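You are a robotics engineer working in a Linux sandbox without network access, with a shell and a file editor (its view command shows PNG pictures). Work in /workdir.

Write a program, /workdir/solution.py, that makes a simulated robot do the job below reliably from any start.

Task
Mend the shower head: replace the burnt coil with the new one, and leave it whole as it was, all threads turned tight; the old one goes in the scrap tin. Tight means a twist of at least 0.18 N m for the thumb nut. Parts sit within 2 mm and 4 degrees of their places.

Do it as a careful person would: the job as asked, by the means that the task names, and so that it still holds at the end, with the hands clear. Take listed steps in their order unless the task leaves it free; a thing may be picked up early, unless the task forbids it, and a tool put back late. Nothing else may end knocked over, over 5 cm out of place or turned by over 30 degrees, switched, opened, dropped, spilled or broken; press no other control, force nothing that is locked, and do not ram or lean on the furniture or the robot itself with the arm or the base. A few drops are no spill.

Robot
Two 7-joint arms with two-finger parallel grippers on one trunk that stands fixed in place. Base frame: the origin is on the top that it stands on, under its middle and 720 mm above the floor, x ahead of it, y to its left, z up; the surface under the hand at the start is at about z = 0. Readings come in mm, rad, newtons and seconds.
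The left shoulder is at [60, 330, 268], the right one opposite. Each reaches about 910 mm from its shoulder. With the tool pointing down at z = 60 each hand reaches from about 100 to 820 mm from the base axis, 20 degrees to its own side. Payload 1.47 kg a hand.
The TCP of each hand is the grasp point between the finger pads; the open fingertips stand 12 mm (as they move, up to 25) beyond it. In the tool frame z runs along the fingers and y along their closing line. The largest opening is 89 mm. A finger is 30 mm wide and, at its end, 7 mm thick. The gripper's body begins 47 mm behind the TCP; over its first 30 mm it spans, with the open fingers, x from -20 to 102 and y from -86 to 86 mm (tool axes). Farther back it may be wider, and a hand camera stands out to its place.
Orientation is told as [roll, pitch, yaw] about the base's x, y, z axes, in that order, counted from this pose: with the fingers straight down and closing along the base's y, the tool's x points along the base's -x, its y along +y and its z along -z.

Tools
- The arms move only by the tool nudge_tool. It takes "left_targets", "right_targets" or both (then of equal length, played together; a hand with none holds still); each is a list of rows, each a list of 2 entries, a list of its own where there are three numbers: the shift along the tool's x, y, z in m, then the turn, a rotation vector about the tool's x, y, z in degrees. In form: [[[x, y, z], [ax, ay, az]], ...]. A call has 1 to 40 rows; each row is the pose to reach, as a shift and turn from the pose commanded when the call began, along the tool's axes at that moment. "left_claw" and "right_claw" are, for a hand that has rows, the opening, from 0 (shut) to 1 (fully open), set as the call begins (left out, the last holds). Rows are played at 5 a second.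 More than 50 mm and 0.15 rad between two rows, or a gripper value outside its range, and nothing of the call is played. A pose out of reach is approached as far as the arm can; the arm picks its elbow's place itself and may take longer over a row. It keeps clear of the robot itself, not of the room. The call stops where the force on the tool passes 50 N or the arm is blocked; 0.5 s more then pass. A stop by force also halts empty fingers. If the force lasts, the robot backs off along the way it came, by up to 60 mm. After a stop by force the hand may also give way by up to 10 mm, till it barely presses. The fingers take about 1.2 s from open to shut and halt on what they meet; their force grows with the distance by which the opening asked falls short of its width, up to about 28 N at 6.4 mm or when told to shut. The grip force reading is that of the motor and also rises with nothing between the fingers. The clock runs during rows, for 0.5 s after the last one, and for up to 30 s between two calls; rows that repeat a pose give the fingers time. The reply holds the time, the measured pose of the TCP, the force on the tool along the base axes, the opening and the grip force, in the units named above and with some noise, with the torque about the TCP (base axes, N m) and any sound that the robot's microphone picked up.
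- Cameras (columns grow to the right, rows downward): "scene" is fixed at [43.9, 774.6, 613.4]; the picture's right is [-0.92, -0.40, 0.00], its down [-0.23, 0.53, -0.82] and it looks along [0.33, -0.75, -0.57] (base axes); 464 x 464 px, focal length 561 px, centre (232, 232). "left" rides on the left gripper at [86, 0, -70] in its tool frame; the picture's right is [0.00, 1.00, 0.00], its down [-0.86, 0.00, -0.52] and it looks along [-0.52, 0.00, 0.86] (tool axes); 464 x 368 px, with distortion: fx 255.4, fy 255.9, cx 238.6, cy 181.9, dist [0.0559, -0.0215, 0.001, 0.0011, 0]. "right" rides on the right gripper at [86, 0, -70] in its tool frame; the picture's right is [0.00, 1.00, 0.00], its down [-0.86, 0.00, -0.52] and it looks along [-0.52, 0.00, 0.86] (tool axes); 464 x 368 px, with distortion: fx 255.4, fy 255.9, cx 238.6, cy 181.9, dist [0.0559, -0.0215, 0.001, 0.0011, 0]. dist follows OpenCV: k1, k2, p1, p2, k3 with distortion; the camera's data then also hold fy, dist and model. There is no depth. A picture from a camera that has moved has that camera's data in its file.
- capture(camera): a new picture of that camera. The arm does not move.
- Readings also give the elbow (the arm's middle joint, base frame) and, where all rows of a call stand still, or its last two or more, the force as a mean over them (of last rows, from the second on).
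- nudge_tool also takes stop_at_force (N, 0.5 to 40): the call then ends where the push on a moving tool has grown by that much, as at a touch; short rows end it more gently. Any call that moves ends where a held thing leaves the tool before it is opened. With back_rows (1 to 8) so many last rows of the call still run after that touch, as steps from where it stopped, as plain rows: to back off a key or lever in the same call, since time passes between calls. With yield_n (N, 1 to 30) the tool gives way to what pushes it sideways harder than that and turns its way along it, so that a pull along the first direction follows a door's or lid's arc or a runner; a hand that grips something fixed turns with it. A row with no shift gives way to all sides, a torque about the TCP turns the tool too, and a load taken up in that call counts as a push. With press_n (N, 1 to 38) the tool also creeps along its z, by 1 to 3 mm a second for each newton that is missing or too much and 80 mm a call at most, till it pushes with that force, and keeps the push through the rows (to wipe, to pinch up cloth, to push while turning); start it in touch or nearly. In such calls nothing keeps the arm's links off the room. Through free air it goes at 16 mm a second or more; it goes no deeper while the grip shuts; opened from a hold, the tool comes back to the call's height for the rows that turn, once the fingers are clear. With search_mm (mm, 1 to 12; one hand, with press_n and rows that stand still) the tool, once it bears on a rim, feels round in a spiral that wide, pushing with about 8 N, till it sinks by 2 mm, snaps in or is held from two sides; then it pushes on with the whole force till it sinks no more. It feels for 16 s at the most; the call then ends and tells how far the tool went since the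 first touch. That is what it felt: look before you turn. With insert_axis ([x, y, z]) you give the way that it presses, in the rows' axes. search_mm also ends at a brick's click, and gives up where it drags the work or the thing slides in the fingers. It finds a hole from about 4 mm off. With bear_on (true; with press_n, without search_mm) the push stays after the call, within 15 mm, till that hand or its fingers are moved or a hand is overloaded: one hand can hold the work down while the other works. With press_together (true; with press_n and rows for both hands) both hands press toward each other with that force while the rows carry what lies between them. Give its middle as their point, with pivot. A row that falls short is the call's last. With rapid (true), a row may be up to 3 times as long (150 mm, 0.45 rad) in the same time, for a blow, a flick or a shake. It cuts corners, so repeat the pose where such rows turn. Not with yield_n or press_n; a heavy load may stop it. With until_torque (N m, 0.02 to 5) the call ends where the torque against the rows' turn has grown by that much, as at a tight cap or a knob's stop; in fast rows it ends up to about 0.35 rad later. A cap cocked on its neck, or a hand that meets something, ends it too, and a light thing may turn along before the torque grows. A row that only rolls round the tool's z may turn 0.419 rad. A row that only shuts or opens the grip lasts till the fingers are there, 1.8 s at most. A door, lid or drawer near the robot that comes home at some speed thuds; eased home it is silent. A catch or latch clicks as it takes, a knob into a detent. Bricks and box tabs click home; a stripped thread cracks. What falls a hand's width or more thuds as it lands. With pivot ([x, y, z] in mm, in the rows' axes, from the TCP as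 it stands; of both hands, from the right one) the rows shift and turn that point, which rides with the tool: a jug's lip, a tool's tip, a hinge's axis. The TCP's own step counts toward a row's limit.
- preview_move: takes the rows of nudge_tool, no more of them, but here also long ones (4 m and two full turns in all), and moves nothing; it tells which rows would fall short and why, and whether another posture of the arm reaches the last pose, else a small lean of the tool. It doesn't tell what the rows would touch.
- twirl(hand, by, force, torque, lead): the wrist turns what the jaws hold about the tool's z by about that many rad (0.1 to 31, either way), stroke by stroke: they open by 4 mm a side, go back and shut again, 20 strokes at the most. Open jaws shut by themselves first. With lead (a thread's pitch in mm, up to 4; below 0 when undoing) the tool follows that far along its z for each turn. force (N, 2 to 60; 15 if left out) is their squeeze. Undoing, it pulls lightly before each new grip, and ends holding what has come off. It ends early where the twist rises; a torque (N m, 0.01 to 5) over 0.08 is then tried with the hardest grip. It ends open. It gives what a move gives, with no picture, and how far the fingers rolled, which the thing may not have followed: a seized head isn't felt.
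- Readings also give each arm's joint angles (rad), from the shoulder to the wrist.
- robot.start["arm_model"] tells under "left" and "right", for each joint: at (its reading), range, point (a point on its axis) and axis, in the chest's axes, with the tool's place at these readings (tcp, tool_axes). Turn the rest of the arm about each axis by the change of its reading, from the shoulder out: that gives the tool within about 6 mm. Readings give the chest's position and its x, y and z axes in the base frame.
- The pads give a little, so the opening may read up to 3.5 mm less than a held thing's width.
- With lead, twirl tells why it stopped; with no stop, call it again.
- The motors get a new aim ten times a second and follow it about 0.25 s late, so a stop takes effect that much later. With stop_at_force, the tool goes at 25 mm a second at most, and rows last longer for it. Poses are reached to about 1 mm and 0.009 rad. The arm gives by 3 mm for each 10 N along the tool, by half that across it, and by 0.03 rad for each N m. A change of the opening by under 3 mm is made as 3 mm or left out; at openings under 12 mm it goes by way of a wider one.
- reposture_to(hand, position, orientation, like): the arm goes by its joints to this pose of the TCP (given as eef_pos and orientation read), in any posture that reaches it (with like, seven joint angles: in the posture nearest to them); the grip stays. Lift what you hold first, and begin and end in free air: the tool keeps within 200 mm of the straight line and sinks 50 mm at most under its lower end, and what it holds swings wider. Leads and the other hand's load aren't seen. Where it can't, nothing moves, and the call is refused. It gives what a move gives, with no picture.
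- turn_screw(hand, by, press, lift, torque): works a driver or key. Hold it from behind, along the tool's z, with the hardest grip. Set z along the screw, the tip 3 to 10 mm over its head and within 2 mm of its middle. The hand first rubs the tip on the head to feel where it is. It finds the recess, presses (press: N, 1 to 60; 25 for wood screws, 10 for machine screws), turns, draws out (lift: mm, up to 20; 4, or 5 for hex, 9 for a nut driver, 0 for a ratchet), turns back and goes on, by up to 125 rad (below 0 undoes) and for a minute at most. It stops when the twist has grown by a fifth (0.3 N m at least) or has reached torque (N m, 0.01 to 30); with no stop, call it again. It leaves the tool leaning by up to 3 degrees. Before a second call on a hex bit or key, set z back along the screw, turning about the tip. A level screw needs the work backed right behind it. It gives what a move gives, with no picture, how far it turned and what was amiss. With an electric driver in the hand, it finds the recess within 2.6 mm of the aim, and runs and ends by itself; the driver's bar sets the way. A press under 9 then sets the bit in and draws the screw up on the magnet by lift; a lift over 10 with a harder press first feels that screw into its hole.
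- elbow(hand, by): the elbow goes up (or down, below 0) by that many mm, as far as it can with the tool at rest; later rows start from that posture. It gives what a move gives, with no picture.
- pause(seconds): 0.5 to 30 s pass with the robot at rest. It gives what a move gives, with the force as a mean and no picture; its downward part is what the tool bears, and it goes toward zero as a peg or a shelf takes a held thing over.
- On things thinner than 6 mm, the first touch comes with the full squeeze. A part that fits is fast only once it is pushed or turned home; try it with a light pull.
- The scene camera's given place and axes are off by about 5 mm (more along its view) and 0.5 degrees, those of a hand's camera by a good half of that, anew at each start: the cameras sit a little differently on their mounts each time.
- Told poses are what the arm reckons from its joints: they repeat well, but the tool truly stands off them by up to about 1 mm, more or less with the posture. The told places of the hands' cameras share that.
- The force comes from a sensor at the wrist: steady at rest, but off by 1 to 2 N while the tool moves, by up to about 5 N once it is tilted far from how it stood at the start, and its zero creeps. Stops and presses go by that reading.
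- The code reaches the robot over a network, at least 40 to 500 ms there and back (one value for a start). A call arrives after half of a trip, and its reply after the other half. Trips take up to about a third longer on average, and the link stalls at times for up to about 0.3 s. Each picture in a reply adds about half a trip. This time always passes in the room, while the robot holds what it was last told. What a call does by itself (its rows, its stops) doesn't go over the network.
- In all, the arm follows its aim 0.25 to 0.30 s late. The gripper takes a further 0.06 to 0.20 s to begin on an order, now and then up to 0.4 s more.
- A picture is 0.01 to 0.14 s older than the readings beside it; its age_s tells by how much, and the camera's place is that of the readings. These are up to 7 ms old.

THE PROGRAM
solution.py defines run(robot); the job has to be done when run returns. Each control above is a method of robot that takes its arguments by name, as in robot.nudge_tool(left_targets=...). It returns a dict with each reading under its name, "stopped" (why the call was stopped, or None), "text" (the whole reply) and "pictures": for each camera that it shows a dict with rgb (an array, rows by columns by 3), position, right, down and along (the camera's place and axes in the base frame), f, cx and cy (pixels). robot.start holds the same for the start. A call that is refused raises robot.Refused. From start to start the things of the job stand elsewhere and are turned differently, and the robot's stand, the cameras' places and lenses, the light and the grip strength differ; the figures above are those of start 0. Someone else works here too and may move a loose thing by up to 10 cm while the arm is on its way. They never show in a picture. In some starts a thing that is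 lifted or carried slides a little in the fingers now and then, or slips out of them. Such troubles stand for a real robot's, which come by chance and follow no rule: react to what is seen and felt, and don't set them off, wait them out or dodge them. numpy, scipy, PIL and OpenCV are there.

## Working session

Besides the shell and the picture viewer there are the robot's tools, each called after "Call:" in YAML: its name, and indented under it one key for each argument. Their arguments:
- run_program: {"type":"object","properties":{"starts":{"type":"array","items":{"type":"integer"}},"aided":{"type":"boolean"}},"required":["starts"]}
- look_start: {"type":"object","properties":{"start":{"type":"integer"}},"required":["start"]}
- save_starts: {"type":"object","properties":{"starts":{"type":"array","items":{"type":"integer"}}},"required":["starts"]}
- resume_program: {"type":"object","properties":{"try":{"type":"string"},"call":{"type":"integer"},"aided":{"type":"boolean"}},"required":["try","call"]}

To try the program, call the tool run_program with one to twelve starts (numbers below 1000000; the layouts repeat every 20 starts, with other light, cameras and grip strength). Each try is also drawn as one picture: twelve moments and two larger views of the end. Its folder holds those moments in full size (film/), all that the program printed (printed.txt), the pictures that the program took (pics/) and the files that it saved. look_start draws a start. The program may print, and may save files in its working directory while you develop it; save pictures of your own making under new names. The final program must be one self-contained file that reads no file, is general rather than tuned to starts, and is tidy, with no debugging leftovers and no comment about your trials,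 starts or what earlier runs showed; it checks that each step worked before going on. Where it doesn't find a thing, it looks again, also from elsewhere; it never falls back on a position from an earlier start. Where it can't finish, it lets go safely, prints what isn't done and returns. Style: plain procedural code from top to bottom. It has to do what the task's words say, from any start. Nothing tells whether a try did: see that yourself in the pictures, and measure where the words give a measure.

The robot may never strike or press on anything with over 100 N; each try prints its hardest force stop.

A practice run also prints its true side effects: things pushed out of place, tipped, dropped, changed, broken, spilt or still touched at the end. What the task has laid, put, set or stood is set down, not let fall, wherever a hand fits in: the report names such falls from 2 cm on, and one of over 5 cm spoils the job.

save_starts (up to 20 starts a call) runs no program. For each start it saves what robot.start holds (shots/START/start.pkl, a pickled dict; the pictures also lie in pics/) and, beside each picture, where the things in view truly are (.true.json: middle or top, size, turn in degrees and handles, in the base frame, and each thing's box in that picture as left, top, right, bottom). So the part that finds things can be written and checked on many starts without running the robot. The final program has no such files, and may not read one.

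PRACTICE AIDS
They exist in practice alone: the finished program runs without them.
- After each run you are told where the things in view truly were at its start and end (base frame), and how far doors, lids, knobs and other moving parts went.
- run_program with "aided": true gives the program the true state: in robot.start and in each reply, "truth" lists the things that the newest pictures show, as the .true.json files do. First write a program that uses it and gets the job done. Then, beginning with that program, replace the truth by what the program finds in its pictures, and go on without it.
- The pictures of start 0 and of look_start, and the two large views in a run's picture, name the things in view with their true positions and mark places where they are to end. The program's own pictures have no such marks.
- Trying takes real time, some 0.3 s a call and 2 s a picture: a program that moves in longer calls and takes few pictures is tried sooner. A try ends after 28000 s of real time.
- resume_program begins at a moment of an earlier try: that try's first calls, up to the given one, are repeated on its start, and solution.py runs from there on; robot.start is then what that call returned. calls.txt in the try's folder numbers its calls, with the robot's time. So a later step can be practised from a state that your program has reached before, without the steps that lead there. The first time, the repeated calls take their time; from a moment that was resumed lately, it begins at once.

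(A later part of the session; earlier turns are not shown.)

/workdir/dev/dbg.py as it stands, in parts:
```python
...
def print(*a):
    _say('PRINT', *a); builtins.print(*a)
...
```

Call:
run_program:
  starts: [2,4,8,10,13,16,1,3,5,9,11,14]
  aided: true

```text
start 2: the program ran to its end; ended at 790 s after 347 calls; force stops 0; side effects: none; picture: runs/021_start2/film.png
truly, at the start (base frame, mm): spray plate middle [225.0, -160.0, 103.0], turned -90.0 degrees; new coil middle [114.0, 33.0, 17.0], turned -71.0 degrees; thumb nut middle [225.0, -160.0, 137.0], turned -90.0 degrees; scrap tin top [230.0, 245.0, 13.0], turned -90.0 degrees; shower head leaflet middle [545.0, -32.0, 133.0], turned -92.0 degrees; shower repair board middle [285.0, 10.0, 5.0], turned -90.0 degrees; shower head body middle [249.0, -190.0, 74.0], turned -90.0 degrees; scrap tin middle [230.0, 245.0, 23.0], turned -90.0 degrees; yellow t-shirt middle [285.0, -532.0, 38.0], its own corners (two of the hem, then the upper outer ends) [[287.0, -605.0, 1.0], [277.0, -544.0, 1.0], [371.0, -477.0, 1.0], [205.0, -586.0, 1.0]], the middle of its top edge [287.0, -452.0, 12.0], 18% lying open
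truly, at the end (base frame, mm): spray plate middle [225.0, -159.0, 103.0], turned -90.0 degrees; thumb nut middle [225.0, -160.0, 137.0], turned -87.0 degrees; burnt coil middle [231.0, 245.0, 31.0], turned -89.0 degrees; scrap tin top [230.0, 245.0, 13.0], turned -90.0 degrees; shower head body middle [249.0, -190.0, 74.0], turned -90.0 degrees; shower repair board middle [285.0, 10.0, 5.0], turned -90.0 degrees; shower head leaflet middle [545.0, -32.0, 133.0], turned -92.0 degrees
The shower head is mended.
END clock 790.0 calls 347

start 4: the program ran to its end; ended at 764 s after 318 calls; force stops 0; side effects: none; picture: runs/021_start4/film.png
truly, at the start (base frame, mm): spray plate middle [275.0, -160.0, 103.0], turned -90.0 degrees; new coil middle [190.0, -23.0, 24.0], turned 31.0 degrees; thumb nut middle [275.0, -160.0, 137.0], turned -90.0 degrees; scrap tin top [280.0, 245.0, 13.0], turned -90.0 degrees; shower head leaflet middle [608.0, 18.0, 133.0], turned -88.0 degrees; shower head body middle [299.0, -190.0, 74.0], turned -90.0 degrees; yellow t-shirt middle [335.0, -532.0, 38.0], its own corners (two of the hem, then the upper outer ends) [[337.0, -605.0, 1.0], [327.0, -544.0, 1.0], [421.0, -477.0, 1.0], [255.0, -586.0, 1.0]], the middle of its top edge [337.0, -452.0, 12.0], 18% lying open; shower repair board middle [335.0, 10.0, 5.0], turned -90.0 degrees; scrap tin middle [280.0, 245.0, 23.0], turned -90.0 degrees
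truly, at the end (base frame, mm): spray plate middle [276.0, -160.0, 103.0], turned -90.0 degrees; thumb nut middle [275.0, -160.0, 137.0], turned -121.0 degrees; burnt coil middle [279.0, 244.0, 31.0], turned -89.0 degrees; scrap tin top [280.0, 245.0, 13.0], turned -90.0 degrees; shower head body middle [299.0, -190.0, 74.0], turned -90.0 degrees; shower repair board middle [335.0, 10.0, 5.0], turned -90.0 degrees; shower head leaflet middle [608.0, 18.0, 133.0], turned -88.0 degrees
trying again: the new coil is not where it was
The shower head is mended.
END clock 764.1 calls 318

start 8: the program ran to its end; ended at 803 s after 381 calls; force stops 0; side effects: none; picture: runs/021_start8/film.png
truly, at the start (base frame, mm): spray plate middle [225.0, -110.0, 103.0], turned -90.0 degrees; new coil middle [228.0, 50.0, 27.0], turned -175.0 degrees; thumb nut middle [225.0, -110.0, 137.0], turned -90.0 degrees; scrap tin top [255.0, 272.0, 13.0], turned -79.0 degrees; shower head leaflet middle [551.0, 56.0, 133.0], turned -88.0 degrees; shower head body middle [249.0, -140.0, 74.0], turned -90.0 degrees; shower repair board middle [285.0, 60.0, 5.0], turned -90.0 degrees; scrap tin middle [255.0, 272.0, 23.0], turned -79.0 degrees
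truly, at the end (base frame, mm): spray plate middle [224.0, -109.0, 103.0], turned -90.0 degrees; new coil middle [225.0, -110.0, 87.0], turned 90.0 degrees; thumb nut middle [225.0, -110.0, 137.0], turned -58.0 degrees; burnt coil middle [255.0, 273.0, 31.0], turned -90.0 degrees; scrap tin top [255.0, 272.0, 13.0], turned -79.0 degrees; shower head body middle [249.0, -140.0, 74.0], turned -90.0 degrees; shower repair board middle [285.0, 60.0, 5.0], turned -90.0 degrees; shower head leaflet middle [551.0, 56.0, 133.0], turned -88.0 degrees
The shower head is mended.
END clock 802.6 calls 381

start 10: the program ran to its end; ended at 841 s after 336 calls; force stops 0; side effects: none; picture: runs/021_start10/film.png
truly, at the start (base frame, mm): spray plate middle [275.0, -210.0, 103.0], turned -90.0 degrees; new coil middle [169.0, 82.0, 16.0], turned -117.0 degrees; thumb nut middle [275.0, -210.0, 137.0], turned -90.0 degrees; scrap tin top [241.0, 180.0, 13.0], turned -81.0 degrees; shower head leaflet middle [606.0, -26.0, 133.0], turned -87.0 degrees; shower head body middle [299.0, -240.0, 74.0], turned -90.0 degrees; shower repair board middle [335.0, -40.0, 5.0], turned -90.0 degrees; yellow t-shirt middle [335.0, -582.0, 38.0], its own corners (two of the hem, then the upper outer ends) [[337.0, -655.0, 1.0], [327.0, -594.0, 1.0], [421.0, -527.0, 1.0], [255.0, -636.0, 1.0]], the middle of its top edge [337.0, -502.0, 12.0], 18% lying open; scrap tin middle [241.0, 180.0, 23.0], turned -81.0 degrees
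truly, at the end (base frame, mm): spray plate middle [275.0, -210.0, 103.0], turned -87.0 degrees; thumb nut middle [275.0, -210.0, 137.0], turned -116.0 degrees; burnt coil middle [241.0, 180.0, 31.0], turned -91.0 degrees; scrap tin top [241.0, 180.0, 13.0], turned -81.0 degrees; shower head body middle [299.0, -240.0, 74.0], turned -90.0 degrees; shower repair board middle [335.0, -40.0, 5.0], turned -90.0 degrees; shower head leaflet middle [606.0, -26.0, 133.0], turned -87.0 degrees
The shower head is mended.
END clock 840.8 calls 336

start 13: the program ran to its end; ended at 847 s after 356 calls; force stops 0; side effects: none; picture: runs/021_start13/film.png
truly, at the start (base frame, mm): spray plate middle [225.0, -260.0, 103.0], turned -90.0 degrees; new coil middle [168.0, 0.0, 27.0], turned 135.0 degrees; thumb nut middle [225.0, -260.0, 137.0], turned -90.0 degrees; shower head leaflet middle [546.0, -143.0, 133.0], turned -90.0 degrees; shower head body middle [249.0, -290.0, 74.0], turned -90.0 degrees; shower repair board middle [285.0, -90.0, 5.0], turned -90.0 degrees; scrap tin middle [188.0, 134.0, 23.0], turned 63.0 degrees
truly, at the end (base frame, mm): spray plate middle [224.0, -259.0, 103.0], turned -91.0 degrees; thumb nut middle [225.0, -260.0, 137.0], turned -96.0 degrees; burnt coil middle [188.0, 135.0, 31.0], turned -90.0 degrees; scrap tin top [188.0, 134.0, 13.0], turned 63.0 degrees; shower head body middle [249.0, -290.0, 74.0], turned -90.0 degrees; shower repair board middle [285.0, -90.0, 5.0], turned -90.0 degrees; shower head leaflet middle [546.0, -143.0, 133.0], turned -90.0 degrees
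trying again: the new coil did not find its pins
The shower head is mended.
END clock 846.8 calls 356

start 16: the program ran to its end; ended at 755 s after 304 calls; force stops 0; side effects: none; picture: runs/021_start16/film.png
truly, at the start (base frame, mm): spray plate middle [225.0, -160.0, 103.0], turned -90.0 degrees; new coil middle [167.0, 107.0, 27.0], turned 132.0 degrees; thumb nut middle [225.0, -160.0, 137.0], turned -90.0 degrees; scrap tin top [213.0, 223.0, 13.0], turned -9.0 degrees; shower head leaflet middle [548.0, 29.0, 133.0], turned -94.0 degrees; shower repair board middle [285.0, 10.0, 5.0], turned -90.0 degrees; shower head body middle [249.0, -190.0, 74.0], turned -90.0 degrees; scrap tin middle [213.0, 223.0, 23.0], turned -9.0 degrees
truly, at the end (base frame, mm): spray plate middle [225.0, -159.0, 103.0], turned -93.0 degrees; thumb nut middle [225.0, -160.0, 137.0], turned -108.0 degrees; burnt coil middle [214.0, 223.0, 31.0], turned -90.0 degrees; scrap tin top [213.0, 223.0, 13.0], turned -9.0 degrees; shower head body middle [249.0, -190.0, 74.0], turned -90.0 degrees; shower repair board middle [285.0, 10.0, 5.0], turned -90.0 degrees; shower head leaflet middle [548.0, 29.0, 133.0], turned -94.0 degrees
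The shower head is mended.
END clock 754.5 calls 304

start 1: the program ran to its end; ended at 741 s after 417 calls; force stops 0; side effects: none; picture: runs/021_start1/film.png
truly, at the start (base frame, mm): spray plate middle [225.0, -160.0, 103.0], turned -90.0 degrees; new coil middle [196.0, 55.0, 27.0], turned -76.0 degrees; thumb nut middle [225.0, -160.0, 137.0], turned -90.0 degrees; scrap tin top [230.0, 245.0, 13.0], turned -90.0 degrees; shower head leaflet middle [564.0, 99.0, 133.0], turned -90.0 degrees; shower head body middle [249.0, -190.0, 74.0], turned -90.0 degrees; shower repair board middle [285.0, 10.0, 5.0], turned -90.0 degrees
truly, at the end (base frame, mm): spray plate middle [224.0, -160.0, 103.0], turned -98.0 degrees; thumb nut middle [225.0, -160.0, 137.0], turned -144.0 degrees; burnt coil middle [230.0, 245.0, 31.0], turned -93.0 degrees; scrap tin top [230.0, 245.0, 13.0], turned -90.0 degrees; shower head body middle [249.0, -190.0, 74.0], turned -90.0 degrees; shower repair board middle [285.0, 10.0, 5.0], turned -90.0 degrees
The shower head is mended.
END clock 741.2 calls 417

start 3: the program ran to its end; ended at 869 s after 347 calls; force stops 0; side effects: none; picture: runs/021_start3/film.png
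truly, at the start (base frame, mm): spray plate middle [225.0, -160.0, 103.0], turned -90.0 degrees; new coil middle [227.0, -18.0, 27.0], turned 77.0 degrees; thumb nut middle [225.0, -160.0, 137.0], turned -90.0 degrees; scrap tin top [230.0, 245.0, 13.0], turned -90.0 degrees; shower head body middle [249.0, -190.0, 74.0], turned -90.0 degrees; shower head leaflet middle [557.0, 117.0, 133.0], turned -91.0 degrees; shower repair board middle [285.0, 10.0, 5.0], turned -90.0 degrees; scrap tin middle [230.0, 245.0, 23.0], turned -90.0 degrees
truly, at the end (base frame, mm): spray plate middle [224.0, -159.0, 103.0], turned -90.0 degrees; thumb nut middle [225.0, -159.0, 137.0], turned -101.0 degrees; burnt coil middle [233.0, 246.0, 31.0], turned -89.0 degrees; scrap tin top [230.0, 245.0, 13.0], turned -90.0 degrees; shower head body middle [249.0, -189.0, 74.0], turned -90.0 degrees; shower repair board middle [285.0, 10.0, 5.0], turned -90.0 degrees
trying again: the new coil did not find its pins
The shower head is mended.
END clock 869.2 calls 347

start 5: the program ran to its end; ended at 694 s after 286 calls; force stops 0; side effects: none; picture: runs/021_start5/film.png
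truly, at the start (base frame, mm): spray plate middle [225.0, -160.0, 103.0], turned -90.0 degrees; new coil middle [224.0, 24.0, 27.0], turned -54.0 degrees; thumb nut middle [225.0, -160.0, 137.0], turned -90.0 degrees; scrap tin top [230.0, 245.0, 13.0], turned -90.0 degrees; shower head body middle [249.0, -190.0, 74.0], turned -90.0 degrees; shower head leaflet middle [559.0, -63.0, 133.0], turned -92.0 degrees; shower repair board middle [285.0, 10.0, 5.0], turned -90.0 degrees; scrap tin middle [230.0, 245.0, 23.0], turned -90.0 degrees; yellow t-shirt middle [285.0, -532.0, 38.0], its own corners (two of the hem, then the upper outer ends) [[287.0, -605.0, 1.0], [277.0, -544.0, 1.0], [371.0, -477.0, 1.0], [205.0, -586.0, 1.0]], the middle of its top edge [287.0, -452.0, 12.0], 18% lying open
truly, at the end (base frame, mm): spray plate middle [225.0, -160.0, 103.0], turned -90.0 degrees; thumb nut middle [225.0, -160.0, 137.0], turned -116.0 degrees; burnt coil middle [231.0, 246.0, 31.0], turned -92.0 degrees; scrap tin top [230.0, 245.0, 13.0], turned -90.0 degrees; shower head body middle [249.0, -190.0, 74.0], turned -90.0 degrees; shower repair board middle [285.0, 10.0, 5.0], turned -90.0 degrees; shower head leaflet middle [559.0, -63.0, 133.0], turned -92.0 degrees
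The shower head is mended.
END clock 694.4 calls 286

start 9: the program ran to its end; ended at 791 s after 275 calls; force stops 0; side effects: none; picture: runs/021_start9/film.png
truly, at the start (base frame, mm): spray plate middle [225.0, -160.0, 103.0], turned -90.0 degrees; new coil middle [207.0, -35.0, 27.0], turned 23.0 degrees; thumb nut middle [225.0, -160.0, 137.0], turned -90.0 degrees; scrap tin top [230.0, 245.0, 13.0], turned -90.0 degrees; shower head leaflet middle [552.0, -71.0, 133.0], turned -85.0 degrees; shower repair board middle [285.0, 10.0, 5.0], turned -90.0 degrees; shower head body middle [249.0, -190.0, 74.0], turned -90.0 degrees; scrap tin middle [230.0, 245.0, 23.0], turned -90.0 degrees; yellow t-shirt middle [285.0, -532.0, 38.0], its own corners (two of the hem, then the upper outer ends) [[287.0, -605.0, 1.0], [277.0, -544.0, 1.0], [371.0, -477.0, 1.0], [205.0, -586.0, 1.0]], the middle of its top edge [287.0, -452.0, 12.0], 18% lying open
truly, at the end (base frame, mm): spray plate middle [224.0, -160.0, 103.0], turned -90.0 degrees; thumb nut middle [225.0, -160.0, 137.0], turned -82.0 degrees; burnt coil middle [230.0, 246.0, 31.0], turned -90.0 degrees; scrap tin top [230.0, 245.0, 13.0], turned -90.0 degrees; shower head body middle [249.0, -190.0, 74.0], turned -90.0 degrees; shower repair board middle [285.0, 10.0, 5.0], turned -90.0 degrees; shower head leaflet middle [552.0, -71.0, 133.0], turned -85.0 degrees
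The shower head is mended.
END clock 790.6 calls 275

start 11: the program ran to its end; ended at 883 s after 457 calls; force stops 0; side effects: none; picture: runs/021_start11/film.png
truly, at the start (base frame, mm): spray plate middle [225.0, -160.0, 103.0], turned -90.0 degrees; new coil middle [191.0, 96.0, 27.0], turned 132.0 degrees; thumb nut middle [225.0, -160.0, 137.0], turned -90.0 degrees; scrap tin top [230.0, 245.0, 13.0], turned -90.0 degrees; shower head body middle [249.0, -190.0, 74.0], turned -90.0 degrees; shower head leaflet middle [562.0, -22.0, 133.0], turned -86.0 degrees; shower repair board middle [285.0, 10.0, 5.0], turned -90.0 degrees; scrap tin middle [230.0, 245.0, 23.0], turned -90.0 degrees; yellow t-shirt middle [285.0, -532.0, 38.0], its own corners (two of the hem, then the upper outer ends) [[287.0, -605.0, 1.0], [277.0, -544.0, 1.0], [371.0, -477.0, 1.0], [205.0, -586.0, 1.0]], the middle of its top edge [287.0, -452.0, 12.0], 18% lying open
truly, at the end (base frame, mm): spray plate middle [225.0, -161.0, 103.0], turned -90.0 degrees; thumb nut middle [225.0, -160.0, 137.0], turned -55.0 degrees; burnt coil middle [230.0, 245.0, 31.0], turned -89.0 degrees; scrap tin top [230.0, 245.0, 13.0], turned -90.0 degrees; shower head body middle [249.0, -190.0, 74.0], turned -90.0 degrees; shower repair board middle [285.0, 10.0, 5.0], turned -90.0 degrees; shower head leaflet middle [562.0, -22.0, 133.0], turned -86.0 degrees
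The shower head is mended.
END clock 882.6 calls 457

start 14: the program ran to its end; ended at 791 s after 334 calls; force stops 0; side effects: none; picture: runs/021_start14/film.png
truly, at the start (base frame, mm): spray plate middle [225.0, -160.0, 103.0], turned -90.0 degrees; new coil middle [162.0, -24.0, 27.0], turned 76.0 degrees; thumb nut middle [225.0, -160.0, 137.0], turned -90.0 degrees; scrap tin top [230.0, 245.0, 13.0], turned -90.0 degrees; shower head leaflet middle [553.0, -19.0, 133.0], turned -93.0 degrees; shower repair board middle [285.0, 10.0, 5.0], turned -90.0 degrees; shower head body middle [249.0, -190.0, 74.0], turned -90.0 degrees; scrap tin middle [230.0, 245.0, 23.0], turned -90.0 degrees
truly, at the end (base frame, mm): spray plate middle [225.0, -159.0, 103.0], turned -90.0 degrees; thumb nut middle [225.0, -159.0, 137.0], turned -91.0 degrees; burnt coil middle [231.0, 247.0, 31.0], turned -100.0 degrees; scrap tin top [230.0, 245.0, 13.0], turned -90.0 degrees; shower head body middle [249.0, -189.0, 74.0], turned -90.0 degrees; shower repair board middle [285.0, 10.0, 5.0], turned -90.0 degrees; shower head leaflet middle [553.0, -19.0, 133.0], turned -93.0 degrees
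trying again: the new coil did not find its pins
The shower head is mended.
END clock 790.9 calls 334
```

```bash
cd /workdir; for s in 13 3 14; do echo START $s; grep -v "preview" runs/021_start$s/log.txt | sed -n '/handle new coil plug_in/,/PRINT/p' | grep -v "touch\|> " | cut -c1-215 | sed -n '4,22p'; done; grep -c preview runs/021_*/log.txt | tr '\n' ' '
```

```text
START 13
163  418.1    . nudge {'press_n': 6, 'yield_n': 2} [225.8, -259.6, 144.6] F [-0.3, 0.0, -0.1] op 34.3  
164  420.9    . nudge {'press_n': 1, 'yield_n': 1} [225.7, -259.8, 141.9] F [0.1, 0.2, -0.3] op 34.3  
164  423.3   slide_onto_stud = <[ 225.7 -260.    69. ] h89.8 t0.0>
184  450.3  PRINT trying again: the new coil did not find its pins
START 3
165  442.3    . nudge {'press_n': 6, 'yield_n': 2} [223.8, -159.8, 153.4] F [0.2, 0.0, -0.5] op 34.4  
166  445.2    . nudge {'press_n': 1, 'yield_n': 1} [223.8, -160.2, 150.6] F [0.2, 0.2, -0.7] op 34.4  
166  447.6   slide_onto_stud = <[ 224.2 -159.5   69. ] h-89.9 t0.0>
179  467.0  PRINT trying again: the new coil did not find its pins
START 14
164  405.4    . nudge {'press_n': 6, 'yield_n': 2} [225.3, -159.1, 144.1] F [-0.3, -0.3, -0.9] op 34.3  
165  408.1    . nudge {'press_n': 1, 'yield_n': 1} [225.3, -159.2, 140.6] F [-0.7, -0.5, -0.8] op 34.3  
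165  410.4   slide_onto_stud = <[ 225.4 -159.    69. ] h90.3 t0.0>
178  426.6  PRINT trying again: the new coil did not find its pins
runs/021_start1/log.txt:133 runs/021_start10/log.txt:0 runs/021_start11/log.txt:172 runs/021_start13/log.txt:0 runs/021_start14/log.txt:0 runs/021_start16/log.txt:1 runs/021_start2/log.txt:0 runs/021_start3/log.txt:0 runs/021_start4/log.txt:1 runs/021_start5/log.txt:0 runs/021_start8/log.txt:92 runs/021_start9/log.txt:1 
```

```bash
cd /workdir; python3 - <<'E'
import re,glob,numpy as np
for f in sorted(glob.glob('runs/021_*/log.txt')):
    prev=None
    for l in open(f):
        m=re.search(r'inhand (.*?) mid \[(.*?)\] d \[(.*?)\] rot \[(.*?)\] score (\S+) op (\S+) est \[(.*?)\] (.*)',l)
        if not m: continue
        d=np.array(m[3].split(),float); r=np.array(m[4].split(),float); est=np.array(m[7].split(),float)
        t=eval(m[8]) if m[8].strip() else None
        first=l.index('inhand')<=13 and l[11:].startswith('  inhand')
        err=est-np.array(t[0]) if t else np.zeros(3)
        if (not first and (np.linalg.norm(d)>1.2 or np.abs(r).max()>2)) or np.abs(err).max()>1.8 or float(m[5])<0.45: print(f.split('/')[1][4:],l.strip()[:200])
    j=np.loadtxt(f.replace('log.txt','joints.txt'))
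    print(f.split('/')[1], 'J min',j[:,7:].min(0),'max',j[:,7:].max(0))
E
```

```text
start1 43   57.2   inhand thumb nut mid [-0.8  0.3 21.1] d [-0.9  0.   1.6] rot [ 0.   3.6 -0.1] score 0.61 op 30.0 est [ 224.5 -161.9  135.1] ([225.0, -160.0, 137.0], -90.0, 0)
start1 185  283.0    inhand thumb nut mid [-1.8  0.4 22.7] d [0.2 0.  2.3] rot [ 0.  -0.  -0.1] score 0.67 op 29.1 est [342.  -61.8  37.8] ([341.0, -60.0, 39.0], -56.0, 1)
start1 210  312.4    inhand spray plate mid [-0.2  0.1 37.8] d [-0.1  0.1  2.7] rot [-0.1 -0.2  0.3] score 0.51 op 39.6 est [299.5  42.6  55.8] ([300.0, 43.0, 56.0], -94.0, 0)
start1 379  523.2   inhand thumb nut mid [-0.1  0.4 21. ] d [-0.5  0.   0.7] rot [0.  2.8 0. ] score 0.64 op 30.0 est [341.5 -60.9  16. ] ([342.0, -59.0, 17.0], -57.0, 0)
start1 384  527.8    inhand thumb nut mid [-0.6  0.4 21.6] d [-0.5 -0.   0.4] rot [ 0.  -0.1 -0. ] score 0.69 op 30.0 est [ 224.1 -161.3  159.4] ([225.0, -159.0, 161.0], -57.0, 0)
021_start1 J min [  16.  -88. -101.   50.  -70.   29. -175.] max [142.  38.  35. 171.  32. 116.  83.]
start10 120  363.1    inhand thumb nut mid [ 0.3 -0.6 20.6] d [-0.3  0.   4.4] rot [-0.   0.7  0. ] score 0.69 op 29.6 est [271.6 -51.6  37. ] ([272.0, -51.0, 37.0], -101.0, 0)
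start10 145  395.8    inhand spray plate mid [ 0.5 -0.7 37.6] d [-0.   0.1  2.2] rot [-0.1 -0.   0.1] score 0.57 op 40.0 est [374.   -8.   56.4] ([375.0, -7.0, 57.0], -87.0, 0)
start10 188  462.1    inhand burnt coil mid [-0.2 -0.7 21.8] d [-0.6  0.1  0.7] rot [-0.1 -0.2  4.6] score 0.64 op 34.0 est [237.6 177.7  79.9] ([239.0, 179.0, 81.0], -96.0, 0)
start10 208  490.8   inhand new coil mid [ 0.5 -0.6 22.2] d [-0.9 -0.   0.6] rot [ 0.1 -0.9  1.6] score 0.59 op 34.4 est [ 397.8 -117.9   26.4] ([399.0, -116.0, 27.0], -180.0, 0)
start10 299  619.9   inhand thumb nut mid [ 0.2 -0.7 20.5] d [-0.3  0.   0.5] rot [ 0.   2.6 -0. ] score 0.69 op 29.6 est [271.6 -52.   16.2] ([273.0, -50.0, 17.0], -101.0, 0)
021_start10 J min [-126.  -58.  -47.   48. -153.   25. -160.] max [ 83. 102. 157. 169.  39. 119. 158.]
start11 227  372.6    inhand thumb nut mid [-0.1 -0.5 20.8] d [-1.1 -0.   0.6] rot [0.  0.3 0. ] score 0.74 op 30.0 est [343.4 -63.7  40.8] ([343.0, -63.0, 41.0], -42.0, 1)
021_start11 J min [   6.  -87. -101.   49.  -71.   28. -176.] max [142.  39.  38. 171.  42. 120. 119.]
start13 60  275.1    inhand thumb nut mid [-0.5 -0.2 21. ] d [ 0.7 -0.   1.6] rot [-0. -0.  0.] score 0.71 op 30.0 est [ 344.  -173.3   39.8] ([344.0, -173.0, 40.0], -89.0, 1)
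021_start13 J min [ -10.  -77.  -52.   48.  -34.   24. -140.] max [ 90.  36.  63. 181.  43. 120. 103.]
start14 63  280.9    inhand thumb nut mid [-1.1  0.2 22.1] d [-0.4  0.   4.2] rot [ 0.  -0.4 -0. ] score 0.69 op 29.1 est [342.8 -73.3  36.2] ([342.0, -74.0, 36.0], -79.0, 0)
start14 139  374.5    inhand burnt coil mid [ 0.   0.4 21.5] d [-1.  -0.   1.1] rot [-0.1 -1.8  1.3] score 0.53 op 33.5 est [227.8 247.1  80. ] ([231.0, 246.0, 82.0], -101.0, 0)
start14 185  435.6     inhand new coil mid [ 0.4  0.4 21.6] d [-0.6 -0.   0.8] rot [-0.2 -0.2  2.1] score 0.56 op 34.1 est [359.5 235.2  51. ] ([360.0, 235.0, 52.0], 174.0, 1)
start14 206  461.0     inhand new coil mid [-1.   0.4 21.6] d [ 0.2 -0.  -0.1] rot [ 0.1  0.3 -4.1] score 0.64 op 34.1 est [ 226.4 -158.7  171.7] ([226.0, -160.0, 171.0], 95.0, 0)
021_start14 J min [  15.  -77.  -79.   51.  -62.   27. -176.] max [109.  46.  33. 171.  32. 116.  90.]
start16 234  507.9     inhand spray plate mid [ 0.1  0.1 37.6] d [ 0.  -0.1  1.8] rot [ 0.2  0.1 -0.4] score 0.51 op 40.0 est [ 226.  -159.7  143.9] ([225.0, -160.0, 144.0], -92.0, 0)
start16 266  542.3   inhand thumb nut mid [-0.6  0.1 20.5] d [-1.5 -0.   1.7] rot [ 0.  -2.2 -0. ] score 0.53 op 30.0 est [343.8 -72.4  15. ] ([343.0, -71.0, 17.0], -89.0, 0)
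start16 271  546.9    inhand thumb nut mid [-2.1  0.1 22.2] d [ 0.2  0.  -0.7] rot [ 0.   5.3 -0.1] score 0.62 op 30.0 est [ 226.4 -161.   159.5] ([226.0, -159.0, 161.0], -89.0, 0)
021_start16 J min [   6.  -77.  -78.   50.  -63.   27. -176.] max [110.  33.  37. 172.  33. 116. 111.]
start2 51   61.7   inhand new coil mid [ 8.  -0.1 11.3] d [ 0. -0. -0.] rot [0. 0. 0.] score 0.66 op 33.5 est [114.2  31.1  17.2] ([114.0, 33.0, 17.0], -72.0, 90)
start2 83  104.3    inhand new coil mid [-8.1  0.  19.3] d [ 0.1 -0.  -0.4] rot [-0.  -0.3  0.1] score 0.68 op 33.5 est [325.1  40.3  51.6] ([327.0, 41.0, 51.0], 141.0, 0)
start2 127  352.1    inhand thumb nut mid [-0.  -0.1 21.3] d [-2.2 -0.  -0.1] rot [-0.  -0.5 -0. ] score 0.69 op 29.9 est [222.2  -4.   40.1] ([223.0, -2.0, 41.0], -89.0, 0)
start2 311  576.1    inhand thumb nut mid [-0.1 -0.1 19.5] d [-1.   0.   0.9] rot [-0. -1. -0.] score 0.73 op 29.9 est [ 224.  -160.1  160.2] ([224.0, -158.0, 161.0], -88.0, 1)
021_start2 J min [-109.  -59.  -55.   48. -143.   23. -138.] max [ 94.  95. 157. 172.  44. 121. 171.]
start3 44   62.4   inhand thumb nut mid [ 0.3  0.7 20.9] d [-2.7  0.1  1.9] rot [ 0.   3.9 -0. ] score 0.52 op 30.0 est [ 224.4 -161.3  134.8] ([225.0, -160.0, 137.0], -90.0, 0)
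start3 62  296.2    inhand thumb nut mid [-2.3  0.8 22.8] d [-0.6  0.1 -0.9] rot [ 0.  -1.3 -0.1] score 0.66 op 30.0 est [341.4 -74.5  40.8] ([341.0, -73.0, 43.0], -89.0, 1)
start3 128  385.0   inhand burnt coil mid [-0.1  1.1 21.8] d [ 0.1  0.  -0.3] rot [-0.  -0.3 -0. ] score 0.42 op 34.4 est [ 225.2 -160.5   87.3] ([225.0, -160.0, 87.0], -90.0, 0)
start3 135  396.7    inhand burnt coil mid [ 0.   1.1 21.5] d [-1.3 -0.   1. ] rot [-0.1 -0.8  0.9] score 0.56 op 34.4 est [229.9 246.2  80.7] ([232.0, 246.0, 81.0], -90.0, 0)
start3 310  649.2    inhand thumb nut mid [-2.4  0.9 21.9] d [-0.3  0.   0.2] rot [ 0.   0.4 -0. ] score 0.65 op 30.0 est [ 223.7 -160.9  159.2] ([224.0, -160.0, 161.0], -90.0, 0)
021_start3 J min [  11.  -84.  -79.   50.  -63.   27. -176.] max [114.  50.  35. 172.  32. 116.  82.]
021_start4 J min [   6.  -64.  -83.   48.  -45.   27. -175.] max [124.  40.  54. 165.  42. 120. 136.]
start5 62  262.2    inhand thumb nut mid [ 0.4 -0.2 21.3] d [-1.1 -0.  -0.9] rot [ 0.  -0.2 -0. ] score 0.69 op 29.4 est [344.2 -74.3  42.8] ([344.0, -73.0, 43.0], -98.0, 1)
start5 135  351.2    inhand burnt coil mid [-1.1 -0.2 21.8] d [-0.3  0.   0.1] rot [-0.1 -0.5  4. ] score 0.59 op 33.9 est [228.8 243.9  80.3] ([230.0, 244.0, 81.0], -96.0, 0)
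021_start5 J min [  15.  -76.  -78.   48.  -62.   27. -175.] max [109.  37.  30. 172.  43. 120.  82.]
start8 218  409.0    inhand burnt coil mid [-0.1  0.5 22.1] d [ 0.1 -0.  -0.2] rot [-0.  -0.2 -0.2] score 0.64 op 34.6 est [253.2 272.8  81.6] ([255.0, 273.0, 81.0], -90.0, 0)
start8 243  444.8     inhand new coil mid [ 0.1  0.6 21.2] d [ 0.2 -0.  -0.1] rot [ 0.1  0.3 -4.1] score 0.65 op 33.9 est [ 223.8 -109.3  171.1] ([225.0, -109.0, 170.0], 95.0, 0)
021_start8 J min [  17.  -70. -116.   50.  -62.   30. -176.] max [163.  45.  35. 166.  31. 116.  89.]
start9 252  589.0    inhand thumb nut mid [-0.7  0.  20.7] d [-1.1  0.   1.2] rot [ 0.  -0.5 -0. ] score 0.61 op 30.0 est [ 226.4 -160.7  160.3] ([226.0, -159.0, 162.0], -88.0, 0)
021_start9 J min [   7.  -81.  -79.   49.  -61.   26. -176.] max [111.  37.  37. 172.  43. 120. 115.]
```

```bash
cd /workdir; head -42 runs/021_start1/joints.txt | cut -c1-90; grep preview runs/021_start1/log.txt | sed -n '1p;2p;60p;130p' | cut -c1-220; grep -v "preview" runs/021_start13/log.txt | awk '$1>=154 && $1<=184' | cut -c1-170
```

```text
    1   341  -192   396     0     0     0    65   -35   -25   116   -14    96  -138
    3   340  -130   380     0    22     0    69   -12   -36   101     6   107  -145
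    6   340   130   380     0    22     0    65    32   -29    50    32   116  -132
    9   220  -157   261     0     0   -20    72   -53   -17   151   -14    81   -97
   12   221  -158   175    -0    -0   -20    69   -51   -21   163   -18    67   -97
   15   221  -157   200     0     0  -110    48   -49    -1   160    -1    69   -22
   18   221  -158   175     0     0   160    27   -50    19   163    16    66    53
   21   221  -158   260    -0     0   160    25   -53    15   151    12    81    53
   24   230   246   151    -0     0   -90    47    33    34    90   -20    63    -5
   27   229   244   150    -0    -0  -150    55    31    23    91   -13    61    52
   30   192    56   150     0     0   -90    40    -7    31   137     4    48   -22
   33   192    58   150     0    -0  -151    36    -6    35   136     5    49    38
   36   225  -161   242     0     0   -89    45   -50     1   154     1    76   -45
   38   225  -160   198     0     0   -90    45   -49     1   161     1    68   -45
   40   225  -160   158    -0    -0   -90    45   -46     1   166     1    60   -45
   42   225  -160   158    -0    -0   -90    45   -46     1   166     1    60   -45
   44   224  -160   161    -0    -0    50    97   -66   -46   163   -43    79  -145
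   45   224  -160   165    -1     0    91   111   -81   -53   160   -52    93  -175
   46   224  -160   174    -0    -0    92   115   -85   -52   159   -53    98  -173
   47   224  -160   178    -0    -0    92   117   -87   -52   158   -53   100  -172
  182   224  -161   191    -0    -0    92   119   -88   -50   156   -52   103  -171
  183   341   -59   190     0    -0   -45   123   -43   -69   134   -42    70   -57
  184   340   -61    63    -0    -0   -45   138   -39   -95   141   -54    51   -52
  186   340   -60    65     0    -0   -45   137   -39   -94   141   -54    51   -51
  187   341   -59    65    -0    -1   -45   138   -39   -94   141   -54    52   -52
  188   341   -60    65    -0    -0   -45   137   -39   -94   141   -54    52   -52
  189   341   -59    65     0    -0   -45   137   -39   -94   141   -54    51   -52
  190   341   -59    49     0    -0   -45   140   -39   -98   141   -57    49   -50
  191   341   -59    40     0    -0   -45   142   -40  -101   141   -58    48   -49
  192   341   -59    40     0    -0   -45   142   -40  -101   141   -58    48   -49
  193   341   -59    96     0    -0   -45   132   -39   -86   140   -50    55   -54
  195   340   -59   226     0    -0   -45   122   -43   -64   130   -39    76   -58
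  196   224  -161   226    -0    -0   -90    92   -62   -34   155   -30    83   -13
  198   224  -160   182    -0    -0   -90    90   -61   -39   161   -34    77   -12
  200   225  -161   141    -0    -0   -90    89   -58   -44   166   -39    69   -12
  202   224  -160   141     0     0   -90    89   -59   -44   166   -39    69   -12
  203   224  -160   141     0     0   -90    89   -59   -44   166   -39    69   -12
  205   224  -160   179     0     0   -90    89   -61   -38   161   -34    76   -13
  207   224  -160   216     0     0   -90    91   -62   -35   156   -31    82   -12
  208   302    44   215     0     0   -90   123    -9   -64   123   -10    61   -25
  209   300    42    96     0     0   -90   119    14   -62   133    19    42   -47
  211   300    44   101     0     0   -90   119    13   -63   132    18    43   -46
 48  252.8    preview right hand would fall short: row 6, 7, 8 (row 6: joint 2, 7 at its end (1 is at the shoulder); short by 16.0 mm and 2.95 rad; another posture of the a
 49  252.8    preview right hand would fall short: row 6, 7, 8 (row 6: joint 2, 7 at its end (1 is at the shoulder); short by 17.0 mm and 2.932 rad; another posture of the 
107  252.8    preview right hand would fall short: row 6, 7, 8 (row 6: joint 1, 7 at its end (1 is at the shoulder); short by 25.0 mm and 2.81 rad; another posture of the a
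177  252.8    preview right hand would fall short: row 5, 6, 7, 8 (row 5: joint 1 at its end (1 is at the shoulder); short by 83.0 mm and 0.541 rad; another posture of the 
156  409.8    bring = <[ 225.7 -260.    69. ] h89.8 t0.0>
161  416.9    lower_to <[ 225.7 -260.   138. ] h89.8 t0.0> 9 = -7.92
162  416.9     . nudge {'stop_at_force': 4} [226.1, -259.6, 167.5] F [-0.4, -0.1, -0.3] op 34.3 touch 
162  418.1    lower_to <[ 225.7 -260.    69. ] h89.8 t0.0> 3 = 59.18
163  418.1    . nudge {'press_n': 6, 'yield_n': 2} [225.8, -259.6, 144.6] F [-0.3, 0.0, -0.1] op 34.3  
164  420.9    . nudge {'press_n': 1, 'yield_n': 1} [225.7, -259.8, 141.9] F [0.1, 0.2, -0.3] op 34.3  
164  423.3   slide_onto_stud = <[ 225.7 -260.    69. ] h89.8 t0.0>
167  425.8    . nudge {'stop_at_force': 3} [225.3, -260.2, 113.2] F [-0.4, 0.2, -0.2] op 34.3 touch 
167  427.6   lower_to <[ 225.7 -260.    69. ] h89.8 t0.0> 3 = 4.88
172  431.8    . nudge {'stop_at_force': 3} [225.5, -261.0, 113.2] F [-0.3, 0.3, -0.1] op 34.3 touch 
172  433.6   lower_to <[ 225.7 -260.    69. ] h89.8 t0.0> 3 = 4.89
175  436.0    . nudge {'stop_at_force': 3} [225.7, -260.2, 114.3] F [0.1, 0.3, 0.7] op 34.3 touch 
175  437.6   lower_to <[ 225.7 -260.    69. ] h89.8 t0.0> 3 = 5.98
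179  441.1    . nudge {'stop_at_force': 3} [225.5, -259.7, 114.1] F [-0.2, 0.1, 0.5] op 34.3 touch 
179  442.7   lower_to <[ 225.7 -260.    69. ] h89.8 t0.0> 3 = 5.78
182  445.4    . nudge {'stop_at_force': 3} [225.6, -259.9, 114.2] F [-0.1, 0.1, 0.7] op 34.3 touch 
182  447.1   lower_to <[ 225.7 -260.    69. ] h89.8 t0.0> 3 = 5.88
184  448.6    . nudge {'stop_at_force': 3} [225.7, -260.4, 114.0] F [0.2, 0.3, 0.6] op 34.3 touch 
184  450.3   lower_to <[ 225.7 -260.    69. ] h89.8 t0.0> 3 = 5.68
184  450.3  PRINT trying again: the new coil did not find its pins
184  450.3  > recover
```

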